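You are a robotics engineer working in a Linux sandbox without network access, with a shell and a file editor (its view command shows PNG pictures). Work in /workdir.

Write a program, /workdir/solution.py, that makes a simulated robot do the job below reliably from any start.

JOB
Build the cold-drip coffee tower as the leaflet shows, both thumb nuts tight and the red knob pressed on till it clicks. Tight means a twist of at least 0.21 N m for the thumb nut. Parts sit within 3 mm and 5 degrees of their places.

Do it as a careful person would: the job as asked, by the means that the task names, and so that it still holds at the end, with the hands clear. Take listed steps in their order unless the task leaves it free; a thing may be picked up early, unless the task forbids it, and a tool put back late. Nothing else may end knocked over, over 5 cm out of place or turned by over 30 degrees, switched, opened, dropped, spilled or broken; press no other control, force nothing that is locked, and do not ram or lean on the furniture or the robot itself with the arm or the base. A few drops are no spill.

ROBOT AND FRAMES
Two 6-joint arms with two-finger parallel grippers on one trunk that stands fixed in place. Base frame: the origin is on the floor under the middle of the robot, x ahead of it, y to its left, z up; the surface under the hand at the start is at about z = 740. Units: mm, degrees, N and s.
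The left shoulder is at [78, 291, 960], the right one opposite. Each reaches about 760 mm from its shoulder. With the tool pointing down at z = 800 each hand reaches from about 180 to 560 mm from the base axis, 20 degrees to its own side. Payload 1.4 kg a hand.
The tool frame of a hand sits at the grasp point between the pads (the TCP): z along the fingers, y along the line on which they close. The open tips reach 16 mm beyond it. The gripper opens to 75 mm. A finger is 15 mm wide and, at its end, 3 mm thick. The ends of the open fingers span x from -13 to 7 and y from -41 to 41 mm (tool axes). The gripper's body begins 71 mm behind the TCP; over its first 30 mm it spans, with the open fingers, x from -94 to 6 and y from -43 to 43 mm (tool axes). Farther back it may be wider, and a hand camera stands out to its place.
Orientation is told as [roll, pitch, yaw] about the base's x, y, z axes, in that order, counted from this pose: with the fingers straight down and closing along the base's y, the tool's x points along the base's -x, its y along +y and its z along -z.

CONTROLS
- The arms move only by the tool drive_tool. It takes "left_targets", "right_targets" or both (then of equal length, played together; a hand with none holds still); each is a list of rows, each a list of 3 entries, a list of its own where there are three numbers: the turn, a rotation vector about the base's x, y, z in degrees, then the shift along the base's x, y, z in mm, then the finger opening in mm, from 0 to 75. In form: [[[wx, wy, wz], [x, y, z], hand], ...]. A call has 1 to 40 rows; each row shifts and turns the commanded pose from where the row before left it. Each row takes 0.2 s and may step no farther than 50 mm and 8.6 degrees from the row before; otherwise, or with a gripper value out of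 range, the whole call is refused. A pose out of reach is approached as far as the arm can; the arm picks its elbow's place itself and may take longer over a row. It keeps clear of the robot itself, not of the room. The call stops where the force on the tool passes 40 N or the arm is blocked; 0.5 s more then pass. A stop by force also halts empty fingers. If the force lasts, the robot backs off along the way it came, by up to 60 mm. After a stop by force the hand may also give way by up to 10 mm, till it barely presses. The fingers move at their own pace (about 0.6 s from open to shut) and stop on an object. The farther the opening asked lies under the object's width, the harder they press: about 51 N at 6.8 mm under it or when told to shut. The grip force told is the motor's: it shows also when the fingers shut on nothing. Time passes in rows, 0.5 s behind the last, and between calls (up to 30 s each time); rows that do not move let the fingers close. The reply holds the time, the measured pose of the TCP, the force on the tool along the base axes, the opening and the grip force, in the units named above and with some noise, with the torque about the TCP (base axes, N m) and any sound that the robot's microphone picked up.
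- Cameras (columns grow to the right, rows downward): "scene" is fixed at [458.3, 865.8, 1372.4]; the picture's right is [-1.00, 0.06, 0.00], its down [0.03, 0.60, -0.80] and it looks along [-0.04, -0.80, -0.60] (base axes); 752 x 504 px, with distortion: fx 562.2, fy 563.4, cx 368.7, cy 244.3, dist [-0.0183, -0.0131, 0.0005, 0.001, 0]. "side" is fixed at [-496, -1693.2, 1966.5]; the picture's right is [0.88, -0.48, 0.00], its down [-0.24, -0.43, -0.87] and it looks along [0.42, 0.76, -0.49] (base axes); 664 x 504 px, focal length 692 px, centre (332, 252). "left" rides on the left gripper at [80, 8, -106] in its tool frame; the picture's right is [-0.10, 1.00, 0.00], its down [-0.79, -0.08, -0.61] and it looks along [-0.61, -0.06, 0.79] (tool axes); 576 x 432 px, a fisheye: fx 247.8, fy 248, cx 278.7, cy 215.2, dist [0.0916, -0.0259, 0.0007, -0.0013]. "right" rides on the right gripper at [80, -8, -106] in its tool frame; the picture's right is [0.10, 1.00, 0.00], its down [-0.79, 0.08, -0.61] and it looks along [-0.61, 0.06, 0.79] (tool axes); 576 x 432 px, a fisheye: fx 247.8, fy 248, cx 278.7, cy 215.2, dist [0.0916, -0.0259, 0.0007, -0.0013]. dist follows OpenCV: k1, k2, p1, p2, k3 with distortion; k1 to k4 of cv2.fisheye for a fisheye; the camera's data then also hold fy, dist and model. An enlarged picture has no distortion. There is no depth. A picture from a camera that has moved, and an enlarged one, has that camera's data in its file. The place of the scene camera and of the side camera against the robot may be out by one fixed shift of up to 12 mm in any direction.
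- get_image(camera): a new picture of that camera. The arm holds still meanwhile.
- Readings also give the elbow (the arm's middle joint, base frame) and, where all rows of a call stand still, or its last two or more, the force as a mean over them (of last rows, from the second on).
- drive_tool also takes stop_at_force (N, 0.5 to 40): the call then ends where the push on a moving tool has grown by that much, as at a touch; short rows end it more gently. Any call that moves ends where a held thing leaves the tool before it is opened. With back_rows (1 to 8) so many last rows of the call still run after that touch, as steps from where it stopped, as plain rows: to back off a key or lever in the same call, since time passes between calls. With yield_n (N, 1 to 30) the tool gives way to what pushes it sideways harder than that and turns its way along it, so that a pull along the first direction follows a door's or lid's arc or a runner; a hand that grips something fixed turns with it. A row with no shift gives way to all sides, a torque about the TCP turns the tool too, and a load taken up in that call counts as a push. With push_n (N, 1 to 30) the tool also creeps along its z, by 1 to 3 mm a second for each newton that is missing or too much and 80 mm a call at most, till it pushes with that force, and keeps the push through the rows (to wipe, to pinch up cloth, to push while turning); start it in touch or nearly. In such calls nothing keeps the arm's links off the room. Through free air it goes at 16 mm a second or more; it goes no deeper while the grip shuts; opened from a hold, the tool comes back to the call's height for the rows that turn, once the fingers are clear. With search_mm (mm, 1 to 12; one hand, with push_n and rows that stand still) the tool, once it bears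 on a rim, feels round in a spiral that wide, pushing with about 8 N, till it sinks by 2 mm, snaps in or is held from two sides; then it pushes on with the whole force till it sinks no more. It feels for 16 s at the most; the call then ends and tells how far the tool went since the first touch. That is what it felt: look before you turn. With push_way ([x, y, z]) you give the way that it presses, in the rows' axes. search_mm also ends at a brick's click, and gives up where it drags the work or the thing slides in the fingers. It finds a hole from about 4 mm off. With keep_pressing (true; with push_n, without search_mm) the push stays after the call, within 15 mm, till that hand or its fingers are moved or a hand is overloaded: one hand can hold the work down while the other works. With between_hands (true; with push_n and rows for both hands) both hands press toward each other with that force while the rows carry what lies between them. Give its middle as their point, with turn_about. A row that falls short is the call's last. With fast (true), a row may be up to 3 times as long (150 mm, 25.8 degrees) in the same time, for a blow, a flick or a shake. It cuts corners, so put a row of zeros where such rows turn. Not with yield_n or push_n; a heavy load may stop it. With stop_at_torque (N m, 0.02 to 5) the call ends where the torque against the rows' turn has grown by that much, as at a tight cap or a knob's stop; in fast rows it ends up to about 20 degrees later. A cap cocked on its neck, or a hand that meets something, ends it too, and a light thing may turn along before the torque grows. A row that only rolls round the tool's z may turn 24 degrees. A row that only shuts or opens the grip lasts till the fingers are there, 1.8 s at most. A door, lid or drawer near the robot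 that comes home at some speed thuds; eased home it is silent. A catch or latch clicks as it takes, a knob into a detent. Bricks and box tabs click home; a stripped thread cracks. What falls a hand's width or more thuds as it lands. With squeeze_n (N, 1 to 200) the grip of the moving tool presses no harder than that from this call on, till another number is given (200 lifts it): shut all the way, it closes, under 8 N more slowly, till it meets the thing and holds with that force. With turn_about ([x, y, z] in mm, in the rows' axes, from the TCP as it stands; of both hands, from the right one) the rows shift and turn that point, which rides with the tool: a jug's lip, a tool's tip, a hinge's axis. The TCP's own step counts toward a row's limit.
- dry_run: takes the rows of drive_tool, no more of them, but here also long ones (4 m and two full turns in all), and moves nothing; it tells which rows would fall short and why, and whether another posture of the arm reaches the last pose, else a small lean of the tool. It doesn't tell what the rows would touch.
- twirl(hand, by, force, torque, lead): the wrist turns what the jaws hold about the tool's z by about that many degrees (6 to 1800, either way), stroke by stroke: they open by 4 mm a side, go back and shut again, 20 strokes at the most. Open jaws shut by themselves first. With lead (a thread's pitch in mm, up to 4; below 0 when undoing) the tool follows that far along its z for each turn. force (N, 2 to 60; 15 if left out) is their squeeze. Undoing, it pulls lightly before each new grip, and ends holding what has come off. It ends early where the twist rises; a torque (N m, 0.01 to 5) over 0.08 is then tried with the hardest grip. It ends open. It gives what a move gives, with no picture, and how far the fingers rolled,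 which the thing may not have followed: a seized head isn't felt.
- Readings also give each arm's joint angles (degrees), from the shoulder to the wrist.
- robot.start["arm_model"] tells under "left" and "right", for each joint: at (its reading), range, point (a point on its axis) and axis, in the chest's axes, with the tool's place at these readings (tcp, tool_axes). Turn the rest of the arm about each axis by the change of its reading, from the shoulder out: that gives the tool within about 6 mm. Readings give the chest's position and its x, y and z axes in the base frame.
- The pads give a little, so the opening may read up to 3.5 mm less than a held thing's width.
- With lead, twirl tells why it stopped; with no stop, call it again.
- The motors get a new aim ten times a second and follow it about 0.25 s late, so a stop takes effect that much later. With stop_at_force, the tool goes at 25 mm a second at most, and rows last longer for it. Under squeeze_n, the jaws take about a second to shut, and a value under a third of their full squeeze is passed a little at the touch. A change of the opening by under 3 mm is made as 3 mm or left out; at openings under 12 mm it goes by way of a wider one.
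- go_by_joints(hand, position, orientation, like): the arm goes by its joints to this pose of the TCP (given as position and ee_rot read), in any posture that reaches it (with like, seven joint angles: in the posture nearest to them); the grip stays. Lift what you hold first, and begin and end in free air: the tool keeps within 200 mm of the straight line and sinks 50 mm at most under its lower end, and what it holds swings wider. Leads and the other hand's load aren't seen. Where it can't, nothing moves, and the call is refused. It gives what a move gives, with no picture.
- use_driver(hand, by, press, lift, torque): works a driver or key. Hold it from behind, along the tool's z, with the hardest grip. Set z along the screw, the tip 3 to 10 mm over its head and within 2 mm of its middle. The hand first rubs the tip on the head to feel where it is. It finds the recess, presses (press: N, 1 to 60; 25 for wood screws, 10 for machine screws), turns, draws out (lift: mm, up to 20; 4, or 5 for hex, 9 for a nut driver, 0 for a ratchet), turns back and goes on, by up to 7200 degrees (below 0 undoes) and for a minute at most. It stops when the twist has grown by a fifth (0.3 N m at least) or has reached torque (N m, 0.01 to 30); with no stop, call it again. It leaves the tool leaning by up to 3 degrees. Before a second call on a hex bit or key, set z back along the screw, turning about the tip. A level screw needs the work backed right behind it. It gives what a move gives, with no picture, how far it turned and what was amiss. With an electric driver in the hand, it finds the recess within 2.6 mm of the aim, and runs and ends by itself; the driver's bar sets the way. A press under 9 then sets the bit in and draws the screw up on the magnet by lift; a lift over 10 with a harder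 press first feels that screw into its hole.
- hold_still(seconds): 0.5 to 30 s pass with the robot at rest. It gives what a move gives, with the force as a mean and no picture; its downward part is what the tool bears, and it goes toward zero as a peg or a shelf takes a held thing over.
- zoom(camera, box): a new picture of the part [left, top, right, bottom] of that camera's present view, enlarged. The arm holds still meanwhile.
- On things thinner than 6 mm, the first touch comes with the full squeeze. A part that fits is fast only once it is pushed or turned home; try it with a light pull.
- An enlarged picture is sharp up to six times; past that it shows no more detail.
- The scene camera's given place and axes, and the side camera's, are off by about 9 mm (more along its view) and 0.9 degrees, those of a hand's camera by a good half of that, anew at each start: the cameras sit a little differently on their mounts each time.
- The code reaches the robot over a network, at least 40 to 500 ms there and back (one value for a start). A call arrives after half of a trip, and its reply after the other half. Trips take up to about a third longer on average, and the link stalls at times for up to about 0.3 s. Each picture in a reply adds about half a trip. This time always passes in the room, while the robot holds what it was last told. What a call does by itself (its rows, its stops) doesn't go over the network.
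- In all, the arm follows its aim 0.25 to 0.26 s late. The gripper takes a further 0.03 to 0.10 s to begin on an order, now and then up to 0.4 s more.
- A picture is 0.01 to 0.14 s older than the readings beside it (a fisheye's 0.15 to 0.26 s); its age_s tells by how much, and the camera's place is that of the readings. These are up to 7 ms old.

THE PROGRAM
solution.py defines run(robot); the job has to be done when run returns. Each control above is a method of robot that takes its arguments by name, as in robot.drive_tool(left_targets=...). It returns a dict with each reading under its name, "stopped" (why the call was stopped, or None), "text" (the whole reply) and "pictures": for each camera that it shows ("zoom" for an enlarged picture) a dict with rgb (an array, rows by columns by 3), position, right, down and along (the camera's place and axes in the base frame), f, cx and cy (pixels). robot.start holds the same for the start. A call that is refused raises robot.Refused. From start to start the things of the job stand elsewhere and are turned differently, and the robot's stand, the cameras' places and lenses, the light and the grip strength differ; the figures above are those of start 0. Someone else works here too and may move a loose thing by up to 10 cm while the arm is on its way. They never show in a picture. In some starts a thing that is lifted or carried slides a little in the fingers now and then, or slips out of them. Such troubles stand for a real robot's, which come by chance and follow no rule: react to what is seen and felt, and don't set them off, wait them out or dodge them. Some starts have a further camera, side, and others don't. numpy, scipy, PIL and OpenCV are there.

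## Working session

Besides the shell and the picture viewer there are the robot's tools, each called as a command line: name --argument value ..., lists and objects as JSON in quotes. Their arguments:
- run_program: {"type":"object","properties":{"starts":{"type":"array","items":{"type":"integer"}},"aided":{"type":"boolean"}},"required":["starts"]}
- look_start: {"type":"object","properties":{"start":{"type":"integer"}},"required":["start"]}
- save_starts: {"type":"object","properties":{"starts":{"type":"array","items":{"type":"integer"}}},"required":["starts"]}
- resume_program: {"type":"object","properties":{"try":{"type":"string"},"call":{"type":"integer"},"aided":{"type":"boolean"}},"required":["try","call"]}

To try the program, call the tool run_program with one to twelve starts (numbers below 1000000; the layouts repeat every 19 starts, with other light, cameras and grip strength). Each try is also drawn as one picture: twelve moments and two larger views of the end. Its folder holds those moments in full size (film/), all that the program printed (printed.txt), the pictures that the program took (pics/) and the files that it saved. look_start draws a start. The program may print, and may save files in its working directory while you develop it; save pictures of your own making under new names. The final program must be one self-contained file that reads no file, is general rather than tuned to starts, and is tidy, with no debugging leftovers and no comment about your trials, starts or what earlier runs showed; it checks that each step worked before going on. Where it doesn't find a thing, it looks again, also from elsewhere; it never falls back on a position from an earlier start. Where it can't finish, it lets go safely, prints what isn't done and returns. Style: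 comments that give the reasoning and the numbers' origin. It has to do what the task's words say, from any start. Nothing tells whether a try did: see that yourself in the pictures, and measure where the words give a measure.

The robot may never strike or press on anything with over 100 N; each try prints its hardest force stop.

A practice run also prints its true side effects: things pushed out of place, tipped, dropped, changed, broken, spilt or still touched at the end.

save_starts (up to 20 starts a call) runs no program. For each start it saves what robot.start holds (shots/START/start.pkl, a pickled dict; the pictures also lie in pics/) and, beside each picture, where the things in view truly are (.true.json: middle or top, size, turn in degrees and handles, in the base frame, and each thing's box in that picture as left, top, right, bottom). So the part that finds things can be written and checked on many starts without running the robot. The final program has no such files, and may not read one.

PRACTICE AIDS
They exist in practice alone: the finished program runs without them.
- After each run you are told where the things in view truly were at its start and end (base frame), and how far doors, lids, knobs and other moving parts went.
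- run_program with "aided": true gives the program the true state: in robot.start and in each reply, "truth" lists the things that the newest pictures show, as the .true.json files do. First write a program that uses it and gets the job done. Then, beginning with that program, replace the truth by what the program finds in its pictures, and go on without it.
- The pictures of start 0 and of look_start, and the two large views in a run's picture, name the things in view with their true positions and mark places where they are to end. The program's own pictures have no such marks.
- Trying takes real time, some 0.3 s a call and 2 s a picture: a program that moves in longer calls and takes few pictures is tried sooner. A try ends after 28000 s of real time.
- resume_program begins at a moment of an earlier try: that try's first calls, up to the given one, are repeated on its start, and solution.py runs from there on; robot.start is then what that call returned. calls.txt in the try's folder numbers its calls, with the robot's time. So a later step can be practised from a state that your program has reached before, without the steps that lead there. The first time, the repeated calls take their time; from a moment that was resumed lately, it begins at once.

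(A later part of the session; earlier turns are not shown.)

```bash
cd /workdir; cat dev/src/30_chain.py dev/src/40_vision.py dev/src/50_arm.py
```

```text
# ---------------------------------------------------------------------------
# Kinematics and the running estimate
# ---------------------------------------------------------------------------

class Chain:
    """Closed-form kinematics of one arm, set up from robot.start["arm_model"].

    Its six angles are: swivel about the vertical, three pitches (shoulder, elbow, wrist)
    and the wrist's sideways bend and roll. Each differs from a joint reading only by a
    sign and a constant.
    """

    def __init__(self, model, chest):
        joints = [0, 1, 3, 4, 5, 6]     # the third of the seven readings is a dummy
        points, axes = np.array(model["point"])[joints] + chest, np.array(model["axis"])[joints]
        tool = pose(np.add(model["tcp"], chest), frame(*model["tool_axes"]))
        wrist = points[5] + axes[5] * ((points[4] - points[5]) @ axes[5])   # the last two axes meet here
        self.foot = np.r_[points[0, :2], points[1, 2]]
        self.shoulder = np.linalg.norm(points[1] - self.foot)
        self.links = np.linalg.norm(np.diff([*points[1:4], wrist], axis=0), axis=1)
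        self.wrist = carry(inverse(tool), wrist)
        self.start = tool
        sense = np.sign([axes[0, 2], 1, 1, 1, axes[4] @ np.cross(axes[3], tool[:3, 2]), axes[5] @ tool[:3, 2]])
        ranges = np.array(model["range"])[joints] - np.array(model["at"])[joints, None]
        self.low, self.high = np.sort(self.angles(tool)[0][:, None] + sense[:, None] * ranges, axis=1).T

    def angles(self, T):
        """The angles for a tool pose, and by how many mm the arm could stretch farther."""
        wrist = carry(T, self.wrist) - self.foot
        swivel = np.degrees(np.arctan2(wrist[1], wrist[0]))
        R = rot((0, 0, -swivel)) @ T[:3, :3]
        pitch = np.arctan2(R[0, 2], R[2, 2]) % (2 * np.pi)
        upper, fore, last = self.links
        out = np.hypot(wrist[0], wrist[1]) - self.shoulder - last * np.sin(pitch)
        up = wrist[2] - last * np.cos(pitch)
        elbow = np.arccos(np.clip((out ** 2 + up ** 2 - upper ** 2 - fore ** 2) / (2 * upper * fore), -1, 1))
        shoulder = np.arctan2(out, up) - np.arctan2(fore * np.sin(elbow), upper + fore * np.cos(elbow))
        rest = [shoulder, elbow, pitch - shoulder - elbow, -np.arcsin(R[1, 2]), np.arctan2(R[1, 0], R[1, 1])]
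        return np.r_[swivel, np.degrees(rest)], upper + fore - np.hypot(out, up)

    def joints(self, angles):
        """The places of shoulder, elbow, wrist pitch joint and wrist centre."""
        swivel, pitches = np.radians(angles[0]), np.radians(np.cumsum(angles[1:4]))
        out = self.shoulder + np.cumsum(np.r_[0, self.links * np.sin(pitches)])
        up = np.cumsum(np.r_[0, self.links * np.cos(pitches)])
        return self.foot + np.c_[out * np.cos(swivel), out * np.sin(swivel), up]

    def tool(self, angles):
        R = (rot((0, 0, angles[0])) @ rot((0, angles[1:4].sum(), 0))
             @ rot((angles[4], 0, 0)) @ rot((0, 0, angles[5])))
        return pose(self.joints(angles)[3] - R @ self.wrist, R)

    def balls(self, angles):
        """Rows of x, y, z and radius that cover the links and the wrist's side motor."""
        shoulder, elbow, pitch, wrist = self.joints(angles)
        side = rot((0, 0, angles[0])) @ rot((0, angles[1:4].sum(), 0)) @ (-1, 0, 0)
        centres = [*np.linspace(shoulder, elbow, 5), *np.linspace(elbow, pitch, 6)[1:],
                   wrist + 55 * side, pitch + 40 * side, wrist]
        return np.c_[centres, [50, 40, 40, 40, 55, 45, 40, 40, 40, 45, 42, 35, 36]]


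class Belief:
    """One Gaussian over every unknown: the errors of arms and cameras, and the parts' places."""

    def __init__(self):
        self.mean, self.cov = np.zeros(0), np.zeros((0, 0))

    def add(self, sigma):
        slot = len(self.mean) + np.arange(len(sigma))
        self.mean, self.cov = np.pad(self.mean, (0, len(slot))), np.pad(self.cov, (0, len(slot)))
        self.loosen(slot, sigma)
        return slot

    def loosen(self, slot, sigma):
        self.cov[slot, slot] += np.square(sigma)

    def fade(self, slot, keep, sigma):
        """Keep only a share of what is known about these unknowns; sigma is their natural spread."""
        keep = np.broadcast_to(keep, len(slot))
        self.mean[slot] *= keep
        self.cov[slot] *= keep[:, None]
        self.cov[:, slot] *= keep
        self.loosen(slot, np.sqrt(1 - keep ** 2) * sigma)

    def slopes(self, function, slots):
        """How the pose function(mean) moves, in its own axes, with each unknown."""
        centre, slopes = function(self.mean), np.zeros((6, len(self.mean)))
        for i in slots:
            mean = self.mean.copy()
            mean[i] += 0.01
            slopes[:, i] = twist_between(centre, function(mean)) / 0.01
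        return slopes

    def update(self, slopes, information, pull):
        """Kalman update with a measurement of a pose, in information form."""
        cross = self.cov @ slopes.T
        gain = cross @ np.linalg.inv(np.eye(6) + information @ slopes @ cross)
        self.mean += gain @ pull
        self.cov -= gain @ information @ cross.T
        self.cov = (self.cov + self.cov.T) / 2


class Frame:
    """A pose under estimation: a nominal pose on a parent, corrected by six unknowns."""

    def __init__(self, belief):
        self.belief, self.slot = belief, belief.add(np.ones(6))
        self.parent = self.rest = None

    def put(self, parent, rest, sigma):
        self.parent, self.rest = parent, rest
        self.belief.fade(self.slot, 0.0, np.array(sigma))

    def relative(self, mean=None):
        return nudged(self.rest, (self.belief.mean if mean is None else mean)[self.slot])

    def pose(self, mean=None):
        return self.parent.pose(mean) @ self.relative(mean) if self.parent else self.relative(mean)

    def slots(self):
        return np.r_[self.slot, self.parent.slots()] if self.parent else self.slot


class Body(Frame):
    """A thing that rests on the table (no parent), in a hand or on the tower."""

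    def __init__(self, belief, name):
        super().__init__(belief)
        self.name, self.kind = name, name.split()[0]
        self.shape = SHAPES[self.kind]

    def balls(self, T=None):
        return np.c_[carry(self.pose() if T is None else T, self.shape.balls[:, :3]), self.shape.balls[:, 3]]

    def middle(self):
        return carry(self.pose(), (0, 0, self.shape.height / 2))

    def distance(self, points):
        """How far points of the table (x, y) lie outside its footprint."""
        return slab_distance(self.shape.slab or (0, 0), self.pose(), points) - (not self.shape.slab) * self.shape.radius

    def doubt(self, shift, turn=0.0):
        """The thing may have slid or turned on what it stands on."""
        self.belief.loosen(self.slot, np.array([shift, shift, 0, 0, 0, turn]))

    def doubt_grip(self, shift, turn):
        """The thing may have slid in the plane of the pads that hold it, or swung between them."""
        hand = inverse(self.relative())
        along, across, deep = hand[:3, :3].T
        swing = np.r_[np.cross(carry(hand, self.parent.grip.pad), np.radians(across)), across]
        for twist in (np.r_[shift * along, 0, 0, 0], np.r_[shift * deep, 0, 0, 0], turn * swing):
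            self.belief.cov[np.ix_(self.slot, self.slot)] += np.outer(twist, twist)

    def bounds(self, margin):
        """Points round the thing, for a camera to frame."""
        heights = (-margin, self.shape.height + margin)
        if self.shape.slab:
            x, y = np.divide(self.shape.slab[:2], 2) + margin
            return carry(self.pose(), rectangle(-x, x, -y, y, *heights))
        return carry(self.pose(), np.vstack([ring(self.shape.radius + margin, z) for z in heights]))


# ---------------------------------------------------------------------------
# Measuring in pictures: a part's edges are drawn where it is expected and
# pulled onto the edges that the picture shows.
# ---------------------------------------------------------------------------

class Lens:
    """Maps points in a camera's axes to the pixels of a fisheye picture or of an enlarged, undistorted one."""

    def __init__(self, picture):
        self.focal = np.array([picture["f"], picture.get("fy", picture["f"])])
        self.centre = np.array([picture["cx"], picture["cy"]])
        self.size = np.array(picture["rgb"].shape[1::-1])
        self.dist = picture["dist"] if picture.get("model") == "fisheye" else None

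    def pixels(self, points):
        flat, depth = points[..., :2], points[..., 2:]
        if self.dist is None:
            return self.centre + self.focal * np.clip(flat / np.maximum(depth, 1e-3), -5, 5)
        out = np.linalg.norm(flat, axis=-1, keepdims=True) + 1e-9
        angle = np.minimum(np.arctan2(out, depth), 1.5)
        return self.centre + self.focal * flat / out * angle * np.polyval([*self.dist[::-1], 1], angle ** 2)

    def shows(self, points, border=4):
        """In the picture, and within the 63 degrees past which a fisheye's image circle darkens."""
        pixels = self.pixels(points)
        return ((pixels > border).all(axis=-1) & (pixels < self.size - 1 - border).all(axis=-1)
                & (points[..., 2] > 0.45 * np.linalg.norm(points, axis=-1)))


def camera_pose(picture):
    return pose(picture["position"], frame(picture["right"], picture["down"], picture["along"]))


class Camera(Frame):
    """A hand's camera. Its mount is off by a good half of a fixed camera's 9 mm and 0.9 degrees."""

    def __init__(self, arm, picture):
        super().__init__(arm.cell.belief)
        self.lens = Lens(picture)
        self.put(arm, inverse(arm.read) @ camera_pose(picture), [4, 4, 4, 0.35, 0.35, 0.35])

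    def box(self, points):
        """The square to enlarge so that it holds the points, or None if they are out of view."""
        points = carry(inverse(self.pose()), points)
        pixels = self.lens.pixels(points[self.lens.shows(points)])
        if len(pixels) == 0:
            return None
        # Enlarging more than six times shows no more detail.
        half = np.clip(np.ptp(pixels, axis=0).max() / 2, self.lens.size[0] / 12, self.lens.size[1] / 2 - 1)
        middle = np.clip((pixels.min(axis=0) + pixels.max(axis=0)) / 2, half, self.lens.size - 1 - half)
        return [int(value) for value in (*(middle - half), *(middle + half))]


def sample(image, pixels, mode=cv2.INTER_LINEAR):
    pixels = pixels.astype(np.float32)
    return cv2.remap(image, pixels[..., 0], pixels[..., 1], mode, borderMode=cv2.BORDER_REPLICATE)


def blurred(image, sigma):
    return cv2.GaussianBlur(image, (0, 0), sigma)


def doubled(normals):
    """Directions at twice their angle, so that light-to-dark and dark-to-light count alike."""
    x, y = normals[..., 0], normals[..., 1]
    return np.stack([x * x - y * y, 2 * x * y], axis=-1)


def edge_field(image, faint):
    """Each pixel's doubled edge normal, of length near 1 where the contrast is well over faint."""
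    slopes = np.stack([cv2.Sobel(image, cv2.CV_32F, *order, scale=1 / 8) for order in ((1, 0), (0, 1))], axis=-1)
    field = doubled(slopes).sum(axis=2)
    return field / (np.linalg.norm(field, axis=-1, keepdims=True) + faint ** 2)


class View:
    """One picture. It is kept as log colour, in which neither exposure nor colour cast changes an edge."""

    FAINT = 0.035       # change of log colour per pixel that wood grain and noise stay under

    def __init__(self, camera, picture, reads):
        self.camera, self.lens, self.reads = camera, Lens(picture), reads
        self.image = blurred(np.log(picture["rgb"].astype(np.float32) + 16), 0.8)
        self.field = edge_field(self.image, self.FAINT)

    def draw(self, T, points, ways):
        """Pixels and normals of edge points, and the pixels that each moves per mm or degree of the part."""
        pixels = self.lens.pixels(carry(T, points))
        motion = np.stack([self.lens.pixels(carry(T, points + step)) - pixels for step in np.eye(3) * 0.1], 2) * 10
        tangents = np.einsum("nij,nj->ni", motion, ways)
        normals = tangents[:, ::-1] * (1, -1) / (np.linalg.norm(tangents, axis=1, keepdims=True) + 1e-9)
        across = np.einsum("ni,nij->nj", normals, motion)
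        return pixels, normals, np.c_[across, np.radians(np.cross(points, across))]

    def slide(self, pixels, normals, spread):
        """The shift, within 3.5 spreads, that lays the drawn edges best on the picture's, and its grain."""
        step = max(1.0, spread / 7)
        line = np.arange(-25, 26) * step
        shifts = np.stack(np.meshgrid(*[line[np.abs(line) <= 3.5 * spread + 2]] * 2), axis=-1).reshape(-1, 2)
        few = slice(None, None, len(pixels) // 150 + 1)
        field = sample(blurred(self.field, step), pixels[few] + shifts[:, None])
        score = (field * doubled(normals[few])).sum(axis=2).mean(axis=1)
        score *= 1 - 0.02 * (shifts ** 2).sum(axis=1) / (spread + 1) ** 2      # ties go to the nearer one
        return shifts[score.argmax()], step

    def nearest_edges(self, pixels, normals, sigma):
        """Along each normal: the offset to the picture's edge, and how sure that match is (0 to 1)."""
        offsets = np.arange(-int(2.5 * sigma) - 2.5, int(2.5 * sigma) + 2.6, 0.5)
        lines = pixels[:, None] + offsets[:, None] * normals[:, None]
        aside = (normals[:, ::-1] * (1, -1))[:, None]
        profile = np.mean([sample(self.image, lines + k * aside, cv2.INTER_CUBIC) for k in (-1.5, 0, 1.5)], axis=0)
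        contrast = np.linalg.norm(profile[:, 2:] - profile[:, :-2], axis=2)
        before, here, after = contrast[:, :-2], contrast[:, 1:-1], contrast[:, 2:]
        peak = (here > before) & (here >= after)
        offsets = offsets[2:-2] + peak * 0.25 * (before - after) / np.minimum(before + after - 2 * here, -1e-6)
        parallel = (sample(self.field, lines[:, 2:-2]) * doubled(normals)[:, None]).sum(axis=2)
        weights = peak * np.maximum(parallel, 0) * np.exp(-0.5 * (offsets / sigma) ** 2)
        total = weights.sum(axis=1)
        return (weights * offsets).sum(axis=1) / (total + 1e-9), np.minimum(total / 0.5, 1)

    def fit(self, T, cov, points, ways):
        """Fit a part that is expected at T (camera axes) with the given covariance.

        Returns what the picture tells about the part's twist from T, as information matrix
        and pull; then the fit's quality and surprise.
        """
        prior = np.linalg.inv(cov + 1e-6 * np.eye(6))
        pixels, normals, slopes = self.draw(T, points, ways)
        spread = np.sqrt(np.percentile(np.einsum("ni,ij,nj->n", slopes, cov, slopes), 85))
        shift, step = self.slide(pixels, normals, spread)
        offsets, sure = normals @ shift, np.ones(len(points))
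        # Sizes are known to about 0.15 mm and edges to 0.3 px. These errors are shared by
        # neighbouring points, so all points together count as no more than 16.
        noise = np.hypot(0.3, 0.15 * np.median(np.linalg.norm(slopes[:, :3], axis=1)))
        share = min(16 / len(points), 0.2)
        # Growing the part by 0.1 mm is a seventh unknown: it keeps size from passing for distance.
        outward = points - points.mean(axis=0)
        outward *= 0.1 / np.sqrt((outward ** 2).sum(axis=1).mean())
        twist = np.zeros(6)
        widest = max(2.0 * step, 0.4 * spread, 2.0 * noise, 1.5)
        for i, sigma in enumerate([step, *np.geomspace(widest, max(noise, 0.8), 6)]):
            if i:
                pixels, normals, slopes = self.draw(nudged(T, twist), points, ways)
                offsets, sure = self.nearest_edges(pixels, normals, sigma)
            weights = sure * share / noise ** 2
            growth = (slopes[:, :3] * outward).sum(axis=1)
            mixed = slopes.T @ (weights * growth)
            weighted = slopes.T * weights - np.outer(mixed, weights * growth) / (1 + weights @ growth ** 2)
            information, pull = weighted @ slopes, weighted @ (offsets + slopes @ twist)
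            twist = np.linalg.solve(information + prior, pull)
        return information, pull, sure.mean(), np.sqrt(twist @ prior @ twist)


# A measurement of a pose. Quality is the share of the drawn edges that found an edge, surprise
# how many standard deviations it lies from the expected pose, and share how much of it is in view.
Fit = collections.namedtuple("Fit", "information pull quality surprise slopes share")


# ---------------------------------------------------------------------------
# The arms
# ---------------------------------------------------------------------------

class Arm:
    """One arm. Its methods take and give true poses; only read and aim are as the motors tell.

    The true joint angles differ from the read ones by an offset, a part that grows with
    the angle (sag), and play that changes as the joint moves. The belief holds all three.
    """

    MIDDLE = np.array([0, 10, 100, 40, 0, 0])               # angles of a usual working posture
    PLAY = np.array([0.15, 0.15, 0.15, 0.3, 0.3, 0.3])      # what the other two leave unexplained

    def __init__(self, cell, side):
        start, belief = cell.robot.start, cell.belief
        self.cell, self.side, self.sign = cell, side, 1 if side == "left" else -1
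        self.chain = Chain(start["arm_model"][side], start["chest position"])
        self.offset, self.sag = belief.add([2, 2, 2, 2.5, 2.5, 4]), belief.add([0.5] * 6)
        self.play, self.shift = belief.add(self.PLAY), belief.add([2, 2, 2])
        self.angles = self.chain.angles(self.chain.start)[0]
        self.note(start)
        self.aim, self.opening, self.held, self.grip = self.read, OPEN, None, None
        self.camera = Camera(self, start["pictures"][side])
        self.fingers = Frame(belief)
        self.fingers.put(self, np.eye(4), [0.1, 0.1, 0.1, 0.05, 0.05, 0.05])

    def note(self, reply):
        roll, pitch, yaw = reply[self.side + "_ee_rot"]
        R = rot((0, 0, yaw)) @ rot((0, pitch, 0)) @ rot((roll, 0, 0)) @ DOWN
        self.note_pose(pose(reply[self.side + "_position"], R))
        self.width = reply[self.side + "_grip_width"]

    def note_pose(self, read):
        angles = self.chain.angles(read)[0]
        self.cell.belief.fade(self.play, np.exp(-np.abs(angles - self.angles) / 15), self.PLAY)
        self.read, self.angles = read, angles

    def error(self, angles, mean):
        return mean[self.offset] + mean[self.play] + mean[self.sag] * np.radians(angles - self.MIDDLE)

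    def tool(self, angles, mean=None):
        mean = self.cell.belief.mean if mean is None else mean
        return shifted(self.chain.tool(angles + self.error(angles, mean)), mean[self.shift])

    def pose(self, mean=None):
        return self.tool(self.angles, mean)

    def slots(self):
        return np.r_[self.offset, self.sag, self.play, self.shift]

    def solve(self, T):
        """The angles, as they would be read, that bring the tool truly to T."""
        mean = self.cell.belief.mean
        true = self.chain.angles(shifted(T, -mean[self.shift]))[0]
        return true - self.error(true - self.error(true, mean), mean)

    def leeway(self, angles):
        """Degrees to the nearest joint limit. Under 15 degrees of bend the elbow counts as stretched."""
        return min((angles - self.chain.low).min(), (self.chain.high - angles).min(), angles[2] - 15)

    def rows(self, path):
        """Rows that take the aim through these read poses."""
        rows = []
        for T in path:
            turn, shift = rotvec(T[:3, :3] @ self.aim[:3, :3].T), T[:3, 3] - self.aim[:3, 3]
            rows.append([turn.tolist(), shift.tolist(), float(self.opening)])
            self.aim = T
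        return rows

    def line(self, T, step=25):
        """Read poses on the straight way from the aim to the true pose T."""
        return between(self.aim, self.chain.tool(self.solve(T)), step, 6)

    def go(self, T, step=25, rest=2, **options):
        return self.cell.drive({self: self.line(T, step)}, rest, **options)

    def trust(self):
        """Count further moves from where the tool is, which takes out the soft joints' droop."""
        self.aim = self.read

    def settle(self, T, within=1.5, tries=3):
        """Bring the tool to T in free air. Friction leaves each try about a millimetre off."""
        for _ in range(tries):
            distance, angle = gap(self.pose(), T)
            if distance < within and angle < within:
                return
            self.trust()
            self.go(T)

    def nudge(self, shift, point=None, **options):
        """Shift a point that rides with the tool by the first three joints alone.

        The wrist sticks over its first 0.6 degrees, which would spoil a small move by 2 mm.
        """
        point = np.zeros(3) if point is None else carry(inverse(self.pose()), point)
        angles, steps = self.chain.angles(self.aim)[0], np.eye(6)[:3]
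        slopes = [carry(self.chain.tool(angles + step), point) - carry(self.aim, point) for step in 0.01 * steps]
        angles += 0.01 * np.linalg.solve(np.transpose(slopes), shift) @ steps
        return self.cell.drive({self: between(self.aim, self.chain.tool(angles), 3, 6)}, **options)

    def jaws(self, opening, **options):
        self.opening = opening
        return self.cell.drive({self: [self.aim]}, 2, **options)

    def vantage(self, target, heading, dip, distance):
        """The tool pose from which the hand's camera looks at the target along this heading and dip.

        The sight line runs 18 degrees off the tool's z, clear of the fingertips at 33.
        """
        R = attitude(heading, 72 - dip)
        eye = target - distance * rot((0, 0, heading)) @ rot((0, dip, 0))[:, 0]
        return pose(eye - R @ self.camera.relative()[:3, 3], R)

    def bearing(self, point):
        """The heading along which the arm reaches straight out to the point."""
        return np.degrees(np.arctan2(*(point[:2] - self.chain.foot[:2])[::-1]))

    def balls(self, T=None, opening=None):
        """Hand and links as the other arm has to avoid them, with the controller's own margin."""
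        T = self.pose() if T is None else T
        hand = hand_balls(self.opening if opening is None else opening)
        return np.vstack([np.c_[carry(T, hand[:, :3]), hand[:, 3] + 12],
                          self.chain.balls(self.chain.angles(T)[0]) + (0, 0, 0, 12)])
```

```bash
cd /workdir; cat dev/src/60_room.py dev/src/75_hands.py
```

```text
# ---------------------------------------------------------------------------
# Keeping clear. The controller guards only the robot itself, so every move is
# checked against the things on the table.
# ---------------------------------------------------------------------------

class Room:
    """What one arm has to keep clear of, as things stand now."""

    MARGIN = 18     # a moving tool trails its aim and cuts corners by about a centimetre

    def __init__(self, arm, ignore=(), alone=False):
        self.arm, cell = arm, arm.cell
        self.hulls = cell.fixtures
        things = [body for body in cell.things() if body not in ignore and body.parent is not arm]
        balls = [body.balls() for body in things] + [np.array([(0, 0, 0, 0)])]
        if not alone:
            balls.append(cell.other(arm).balls())
        self.balls = np.vstack(balls)

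    def clearance(self, T, opening=None, load=None):
        """The least gap between the arm at T and anything else; load gives balls in tool axes."""
        opening = self.arm.opening if opening is None else opening
        links = self.arm.chain.balls(self.arm.chain.angles(T)[0])
        near = np.vstack([self.balls, links[:4]])
        near = np.c_[carry(inverse(T), near[:, :3]), near[:, 3]]
        near = near[np.linalg.norm(near[:, :3] - (0, 0, -50), axis=1) < 220 + near[:, 3]]
        gaps = [(hull.distance(near[:, :3] - (0, y, 0)) - near[:, 3]).min(initial=60)
                for hull, y in hand_solids(opening)]
        gaps.append(ball_gap(links[2:], self.balls))
        own = hand_balls(opening)
        if load is not None:
            gaps.append(ball_gap(load, near))
            own = np.vstack([own, load])
        own = np.vstack([np.c_[carry(T, own[:, :3]), own[:, 3]], links[5:]])
        gaps += [(hull.distance(own[:, :3]) - own[:, 3]).min() for hull in self.hulls]
        return min(*gaps, (own[:, 2] - own[:, 3]).min() - TABLE)

    def rate(self, poses, opening=None, load=None):
        """The least clearance over these poses, or minus infinity if the arm cannot reach one."""
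        if any(self.arm.leeway(self.arm.solve(T)) < 4 for T in poses):
            return -np.inf
        return min(self.clearance(T, opening, load) for T in poses)

    def route(self, goal):
        """Joint angles from here to the goal's, found on a road map that is checked only where used."""
        arm = self.arm
        load = arm.held.balls(arm.held.relative()) if arm.held else None
        ends = np.array([arm.angles, goal])
        weight = np.array([6, 5, 5, 4, 3, 2])       # about the mm that a degree of each joint moves the hand

        def spare(angles):
            """Clearance beyond what is asked, which is less than the margin only near a tight end."""
            asked = np.min(tight + 0.2 * np.linalg.norm((ends - angles) * weight, axis=1), initial=self.MARGIN)
            return self.clearance(arm.tool(angles), load=load) - asked

        def free(a, b):
            count = int(np.linalg.norm((b - a) * weight) / 15) + 2
            return all(spare(angles) > 0 for angles in chance.permutation(np.linspace(a, b, count)))

        tight = np.array([self.clearance(arm.tool(angles), load=load) - 1.5 for angles in ends])
        chance = np.random.default_rng(0)
        nodes, checked = list(ends), {}
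        lifts = [arm.solve(raised(arm.tool(angles), height)) for angles in ends for height in (40, 90, 160)]
        for count in (0, 0, 60, 200):
            guesses = [ends[0] + chance.random() * (ends[1] - ends[0]) + chance.normal((0, -12, 0, 0, 0, 0), 20)
                       for _ in range(count)] or lifts * bool(checked)
            nodes += [angles for angles in guesses if arm.leeway(angles) > 4 and spare(angles) > 0]
            cost = cdist(np.array(nodes) * weight, np.array(nodes) * weight) + 40
            for _ in range(80):
                for (i, j), passable in checked.items():
                    cost[i, j] = cost[j, i] = cost[i, j] if passable else np.inf
                length, before = dijkstra(cost, indices=1, return_predecessors=True)
                if np.isinf(length[0]):
                    break
                way = [0]
                while way[-1] != 1:
                    way.append(before[way[-1]])
                for i, j in itertools.pairwise(way):
                    if (i, j) not in checked:
                        checked[i, j] = free(nodes[i], nodes[j])
                    if not checked[i, j]:
                        break
                else:
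                    return [nodes[i] for i in way]
        return None


def ball_gap(these, those):
    return (cdist(these[:, :3], those[:, :3]) - these[:, 3:] - those[:, 3]).min(initial=60)


# ---------------------------------------------------------------------------
# The robot as a whole
# ---------------------------------------------------------------------------

class Cell:
    """The robot with its cameras, and what is known of the things round it."""

    def __init__(self, robot):
        self.robot, self.belief = robot, Belief()
        self.arms = [Arm(self, "left"), Arm(self, "right")]
        self.bounds = self.site = None
        self.bodies = {name: Body(self.belief, name) for name in ("leaflet", "rack", "base", *STEPS)}
        # The robot's platform, mast and arm columns, with the 20 mm that its controller keeps from them.
        self.fixtures = [Hull(rectangle(-120, 180, -450, 450, 700, 870)), Hull(rectangle(-100, 0, -50, 50, 850, 1600))]
        self.fixtures += [Hull(np.vstack([ring(65, z) for z in (850, 1020)]) + (60, y, 0)) for y in (-300, 300)]

    def other(self, arm):
        return self.arms[arm is self.arms[0]]

    def things(self):
        """The bodies whose place is known."""
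        return [body for body in self.bodies.values() if body.rest is not None]

    def rename(self, body, name):
        """Swap the names of two equal parts."""
        twin = self.bodies[name]
        twin.name, body.name = body.name, name
        self.bodies.update({twin.name: twin, name: body})

    def tower(self):
        """The base and the parts that are on it."""
        def root(body):
            return root(body.parent) if isinstance(body.parent, Body) else body

        return [body for body in self.things() if root(body).kind == "base"]

    def on_top(self, points, margin=0):
        """Which points (x, y) lie on this job's part of the work top, by a margin."""
        near, foot, right, left = self.bounds
        x, y = points[..., 0], points[..., 1]
        far = np.where(y > left - 520 + margin, foot + 195, foot)
        return np.min([x - near, far - x, y - right, left - y], axis=0) > margin

    def call(self, control, **arguments):
        reply = getattr(self.robot, control)(**arguments)
        for arm in self.arms:
            arm.note(reply)
        return reply

    def drive(self, paths, rest=2, **options):
        """Take arms along lists of read poses. The wrist needs two still rows to come to rest."""
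        count = max(map(len, paths.values())) + rest
        for first in range(0, count, 40):
            steps = range(first, min(first + 40, count))
            targets = {arm.side + "_targets": arm.rows([path[min(i, len(path) - 1)] for i in steps])
                       for arm, path in paths.items()}
            reply = self.call("drive_tool", **targets, **options)
            if reply["stopped"]:
                for arm in paths:
                    arm.trust()
                break
        return reply

    def travel(self, arm, T):
        """Take the arm to T round everything in the way. Returns False if there is no such way."""
        route = Room(arm).route(arm.solve(T))
        if route is None:
            return False
        arm.trust()
        path = [arm.aim]
        for a, b in itertools.pairwise(route):
            fine = [arm.chain.tool(angles) for angles in np.linspace(a, b, int(np.abs(b - a).max()) + 2)]
            for here, following in itertools.pairwise(fine):
                distance, angle = gap(path[-1], following)
                if distance > 36 or angle > 7.5:
                    path.append(here)
            path.append(fine[-1])
        reply = self.drive({arm: path[1:]}, rest=3)
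        if reply["stopped"]:
            raise Trouble(f"the {arm.side} arm was stopped on its way: {reply['stopped']}")
        return True

    def picture(self, arm, box=None):
        """A new view by the arm's camera: its whole picture, or a part of it enlarged."""
        if box is None:
            picture = self.robot.get_image(camera=arm.side)["pictures"][arm.side]
        else:
            picture = self.robot.zoom(camera=arm.side, box=box)["pictures"]["zoom"]
        arm.note_pose(camera_pose(picture) @ inverse(arm.camera.rest))
        return View(arm.camera, picture, {each: each.read for each in self.arms})

    def closeup(self, arm, points):
        box = arm.camera.box(points)
        return self.picture(arm, box) if box else None

    def recall(self, reads):
        """Think of the arms as standing where they did for an earlier view."""
        for arm, read in reads.items():
            arm.note_pose(read)

    def hidden(self, points, eye, owner, but=None, fingers=True):
        """Which points something hides from the owner's camera. Solids are swollen, as their places are unsure."""
        solids = [(body.shape, body.pose(), 0.8) for body in self.things() if body is not but
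                  and balls_hide(np.r_[body.middle(), body.shape.extent][None], points, eye).any()]
        solids.append((self.fixtures[0], np.eye(4), -10))
        hidden = np.zeros(len(points), bool)
        for arm in self.arms:
            T, foreign = arm.pose(), arm is not owner
            if (foreign or fingers) and balls_hide(np.r_[carry(T, (-20, 0, -80)), 150][None], points, eye).any():
                solids += [(hull, T @ pose((0, y, 0)), 1 + 2 * foreign) for hull, y in hand_solids(arm.width, foreign)]
            if foreign:
                hidden |= balls_hide(arm.chain.balls(arm.chain.angles(T)[0]), points, eye)
        for solid, T, swell in solids:
            back = inverse(T)
            hidden |= solid.hides(carry(back, points), carry(back, eye), swell)
        return hidden

    def compare(self, view, body):
        """Fit the body in the view. Returns None if too little of it can show there."""
        def seen(mean):
            return inverse(view.camera.pose(mean)) @ body.pose(mean)

        T, owner = seen(self.belief.mean), view.camera.parent
        eye = inverse(T)[:3, 3]
        step = np.clip(5 * np.linalg.norm(eye) / view.lens.focal[0], 1, 4)      # points about 5 pixels apart
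        points, ways = body.shape.edges(eye, step)
        keep = view.lens.shows(carry(T, points))
        if keep.any() and body is not owner.fingers:
            keep[keep] = ~self.hidden(carry(body.pose(), points[keep]), view.camera.pose()[:3, 3], owner, body)
        if keep.sum() < 15:
            return None
        slopes = self.belief.slopes(seen, np.union1d(view.camera.slots(), body.slots()))
        return Fit(*view.fit(T, slopes @ self.belief.cov @ slopes.T, points[keep], ways[keep]), slopes, keep.mean())

    def measure(self, view, body, least=0.6, most=5.0):
        """Let the belief take the body's fit in the view, if that is good and credible."""
        fit = self.compare(view, body) if view else None
        if fit is None or fit.quality < least or fit.surprise > most:
            return False
        self.belief.update(fit.slopes, fit.information, fit.pull)
        return True


def balls_hide(balls, points, eye):
    way = eye - points
    toward = balls[:, None, :3] - points
    share = np.clip((toward * way).sum(axis=2) / (way * way).sum(axis=1), 0, 1)
    return (np.linalg.norm(toward - share[..., None] * way, axis=2) < balls[:, 3:]).any(axis=0)


# ---------------------------------------------------------------------------
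# Getting about, and looking
# ---------------------------------------------------------------------------

def park(arm):
    """Take the arm high up on its own side."""
    for x, y, z in ((290, 400, 1040), (260, 450, 1050), (380, 420, 1060), (300, 300, 1100)):
        place = np.array([x, arm.sign * y, z])
        T = pose(place, attitude(arm.bearing(place), 30))
        if gap(arm.pose(), T)[0] < 30 or (Room(arm).rate([T]) > 15 and arm.cell.travel(arm, T)):
            return


def bring(arm, T, *later):
    """Take the arm to T. The other arm makes way for that, and for the later poses."""
    other = arm.cell.other(arm)
    if min(ball_gap(arm.balls(each), other.balls()) for each in (T, *later)) < 15:
        park(other)
    if not arm.cell.travel(arm, T):
        park(other)
        if not arm.cell.travel(arm, T):
            raise Trouble(f"the {arm.side} arm finds no way")


def watch(arm, points, busy=(), distances=(210, 280), dips=(12, 28, 45)):
    """Take the arm to where its camera has a clear view of the points. Returns whether it got there.

    The other hand will pass through the busy poses. Its own camera tells little along its line
    of sight, so this one should look across that line.
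    """
    cell, target = arm.cell, points.mean(axis=0)
    worker, room = cell.other(arm), Room(arm)
    room.balls = np.vstack([room.balls] + [worker.balls(T) for T in busy])
    sight = unit((target - worker.camera.pose()[:3, 3])[:2])
    poses = [arm.vantage(target, arm.bearing(target) + turn, dip, distance)
             for turn in range(-60, 61, 15) for dip in dips for distance in distances]
    here, options = arm.pose(), []
    for T in [here, *poses]:
        camera = T @ arm.camera.relative()
        eye, angles = camera[:3, 3], arm.solve(T)
        # The fingers fill the view from 30 degrees off the tool's z on.
        local = (target - eye) @ T[:3, :3]
        if arm.leeway(angles) > 6 and -0.5 < local[0] / local[2] < 0.1 and abs(local[1]) < 0.4 * local[2]:
            across = np.sqrt(1 - (sight @ unit((target - eye)[:2])) ** 2) if busy else 0
            score = 5 * across - np.linalg.norm(target - eye) / 70 - abs(angles[4]) / 60 + 0.7 * (T is here)
            options.append((score + 10 * (1 - cell.hidden(points, eye, arm, fingers=False).mean()), T))
    options = (T for _, T in sorted(options, key=lambda option: -option[0]) if room.clearance(T) > 14)
    return any(T is here or cell.travel(arm, T) for T in itertools.islice(options, 3))


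def confirm(arm, body, doubt=3):
    """Measure afresh a thing that rests on the table or the rack. Returns False if it is not about there."""
    cell = arm.cell
    view = cell.closeup(arm, body.bounds(15))
    for shift in (doubt, 10):
        (body.parent or body).doubt(shift, shift / 2)
        if cell.measure(view, body, least=0.7):
            return True
    return False


def seek(cell, body):
    """Look for a thing round its last known place, from several sides, and then all over the top."""
    spots = [(x, y) for x in (480, 290, 650) for y in (-100, 100, -300, 300, -490, 490)]
    if body.rest is not None:
        last = body.pose()[:2, 3]
        spots = [last] * 2 + sorted(spots, key=lambda spot: np.linalg.norm(spot - last))
    body.rest = None
    for count, (x, y) in enumerate(spots):
        search = Search([body.kind], x - 150, x + 150, y - 150, y + 150)
        allowed, points = cell.on_top(search.grid), ring(130, TABLE + 20) + (x, y, 0)
        arm = cell.arms[y < 0]
        if allowed.mean() > 0.1 and watch(arm, points, distances=(330, 400), dips=(65, 75) if count % 2 else (45, 55)):
            view = cell.closeup(arm, points)
            search.add(view)
            if identify(cell, body, search, [view], allowed) and cell.measure(view, body):
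                log('found', body.name, body.pose()[:3, 3])
                return
            body.rest = None
    raise Trouble(f"the {body.kind} is not to be found")


# ---------------------------------------------------------------------------
# Taking and setting down
# ---------------------------------------------------------------------------

SQUEEZE = 40    # N; ample for parts of 100 g at most
GUARD = 14      # N; a careful move ends at this push, which is just over the joints' friction


def holding(arm):
    """Whether the jaws stand at the held part's width; the pads give by up to 3.5 mm."""
    return -5 < arm.width - arm.grip.width < 2.5


def take(arm, body, grip, heading):
    """Grip a standing part and lift it clear."""
    cell, planned, lift = arm.cell, body.pose(), lift_of(body, grip)

    def facing():
        return heading + (grip.turn is not None) * wrapped(yaw_of(body.pose()) - yaw_of(planned), 180)

    def over(height):
        return raised(grip.tool(body.pose(), facing()), height)

    arm.opening = gaping(grip)
    bring(arm, over(lift), over(0))
    if not confirm(arm, body):
        seek(cell, body)
    if gap(planned, body.pose())[0] > 15:
        raise Trouble(f"the {body.kind} has been moved")
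    arm.settle(over(lift), within=3)
    arm.trust()
    if arm.go(over(8), stop_at_force=GUARD)["stopped"] or not confirm(arm, body, 1):
        arm.go(over(lift))
        raise Trouble(f"the fingers did not get round the {body.kind}")
    arm.settle(over(8))
    for _ in range(3):
        miss = over(0)[:3, 3] - arm.pose()[:3, 3]
        log('take miss', miss)
        if np.linalg.norm(miss) < 1.2:
            break
        arm.nudge(miss)
    slip = twist_between(arm.pose(), over(0))
    arm.grip = grip
    arm.jaws(0, squeeze_n=SQUEEZE)
    log('closed', arm.width, slip)
    if not holding(arm):
        arm.jaws(gaping(grip))
        arm.go(over(lift))
        raise Trouble(f"the fingers did not close well on the {body.kind}")
    # The jaws centre the part and square it. A round one counts as turned to the hand's heading.
    part = body.pose() if body.shape.slab else pose(body.pose()[:3, 3], rot((0, 0, heading)))
    in_hand = nudged(np.eye(4), slip * (1, 0, 1, 0, 1, 0)) @ inverse(over(0)) @ part
    arm.held = body
    body.put(arm, in_hand, [0.25, 0.25, 0.25, 0.4, 0.4, 0.4])
    body.doubt_grip(1, 1.5)
    arm.trust()
    arm.go(raised(arm.pose(), lift), step=10)
    check_hold(arm)


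def check_hold(arm):
    """Raise Trouble if the held part has left the fingers; it is then thought to lie below them."""
    if not holding(arm):
        body, arm.held = arm.held, None
        body.put(None, upright(*body.pose()[:2, 3]), ON_TABLE * 10)
        raise Trouble(f"the {body.kind} slipped out of the fingers")


def release(arm, parent, rest, sigma, rise):
    """Open by 3 mm a side, leave the part at this rest, and draw the hand off by the freest of a few ways."""
    body, arm.held = arm.held, None
    arm.jaws(min(OPEN, arm.grip.width + 6))
    body.put(parent, rest, sigma)
    room, here = Room(arm, [body]), arm.pose()
    back = -here[:3, 2] * (body.shape.radius + 30)
    ways = [between(here, shifted(here, shift), 12, 6) for shift in ((0, 0, rise), back, back / 2 + (0, 0, rise / 2))]
    way = max(ways, key=lambda way: min(room.rate(way), 8))
    arm.trust()
    arm.go(way[-1], step=10, rest=0)


def set_down(arm, goal, heading):
    """Stand the held part on the table."""
    body, lift = arm.held, lift_of(arm.held, arm.grip)
    part = goal if body.shape.slab else pose(goal[:3, 3], rot((0, 0, heading)))
    if body.shape.slab:
        part = min((part @ upright(0, 0, turn, 0) for turn in (0, 180)),
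                   key=lambda T: gap(T @ inverse(body.relative()), arm.grip.tool(goal, heading))[1])

    def over(height):
        return raised(part, height) @ inverse(body.relative())

    bring(arm, over(lift), over(0))
    check_hold(arm)
    body.doubt_grip(2, 3)
    arm.cell.measure(arm.cell.closeup(arm, body.bounds(10)), body)
    arm.settle(over(lift), within=3)
    arm.trust()
    arm.go(over(8), step=12)
    arm.settle(over(8))
    arm.nudge((0, 0, -11), stop_at_force=6)
    log('set down at', body.pose()[:3, 3], lean_of(body.pose()))
    T = body.pose()
    release(arm, None, upright(*T[:2, 3], yaw_of(T)), ON_TABLE * 2, lift)
    if not confirm(arm, body):
        seek(arm.cell, body)


def relocate(cell, body, avoid=(), finish=None):
    """Move a part to a free spot."""
    plan, goal = fetch_plan(Planner(cell, body), avoid, finish)
    if plan is None:
        raise Trouble(f"the {body.kind} cannot be moved from where it is")
    log('relocate', body.name, body.pose()[:2, 3], goal[:2, 3], yaw_of(goal), plan.score, plan.arm.side, plan[2:])
    take(plan.arm, body, plan.grip, plan.take)
    set_down(plan.arm, goal, plan.give)


# ---------------------------------------------------------------------------
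# Bringing the base to its site
# ---------------------------------------------------------------------------

def at_site(cell):
    T = cell.bodies["base"].pose()
    return (np.abs(T[:2, 3] - cell.site[:2, 3]) < 12).all() and abs(wrapped(yaw_of(T) - yaw_of(cell.site), 180)) < 6


def move_base(cell):
    """Clear the base's way, take it by both rods and skim it over the top, so that it cannot fall."""
    base = cell.bodies["base"]
    while (found := base_way(cell))[1]:
        way, parts = found
        relocate(cell, max(parts, key=lambda body: body.shape.height), way)
    holds = rod_holds(cell, found[0])
    if holds is None:
        raise Trouble("the base is out of reach")

    def both(poses, **options):
        for arm in cell.arms:
            arm.trust()
        return cell.drive({arm: [arm.chain.tool(arm.solve(T)) for T in poses(arm)] for arm in cell.arms}, **options)

    def behind(T):
        """30 mm back from the rod, level."""
        return shifted(T, -30 * unit(T[:3, 2] * (1, 1, 0)))

    planned = base.pose()
    for arm in cell.arms:
        arm.opening = 34
        bring(arm, behind(holds[arm][0]))
    for arm in cell.arms:
        if not confirm(arm, base):
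            seek(cell, base)
    if gap(planned, base.pose())[0] > 15:
        raise Trouble("the base has been moved")
    change = base.pose() @ inverse(planned)
    for _ in range(2):
        both(lambda arm: between(arm.pose(), change @ holds[arm][0], 10, 6))
    for arm in cell.arms:
        cell.measure(cell.closeup(arm, carry(arm.pose(), ring(40, 0))), base)
    change = base.pose() @ inverse(planned)
    for arm in cell.arms:
        arm.settle(change @ holds[arm][0])
        arm.opening = 0
    cell.drive({arm: [arm.aim] for arm in cell.arms}, rest=6, squeeze_n=20)
    log('rods', [arm.width for arm in cell.arms])
    if all(3 < arm.width < 11 for arm in cell.arms):
        # The load pulls each hand down by 4 mm, so 8 mm up just takes the weight off the top.
        count = len(found[0])
        paths = {arm: [shifted(T, (change @ poses[0] - poses[0])[:3, 3] * (1 - i / (count - 1)))
                       for i, T in enumerate(poses)] for arm, poses in holds.items()}
        both(lambda arm: [raised(T, 8) for T in paths[arm][:1] + paths[arm]] + [raised(paths[arm][-1], z)
                                                                                 for z in (8, 5, 2, 0)])
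        rods = [carry(arm.pose(), PADS)[:2] for arm in cell.arms]
        x, y = rods[0] - rods[1]
        log('moved', rods, [arm.width for arm in cell.arms])
        base.put(None, upright(*np.mean(rods, axis=0), np.degrees(np.arctan2(y, x))), ON_TABLE * (4, 4, 1, 1, 1, 3))
    for arm in cell.arms:
        arm.opening = 34
    cell.drive({arm: [arm.aim] for arm in cell.arms})
    both(lambda arm: between(arm.pose(), behind(arm.pose()), 10, 6))
    for arm in cell.arms:
        if not confirm(arm, base, 1):
            seek(cell, base)
```

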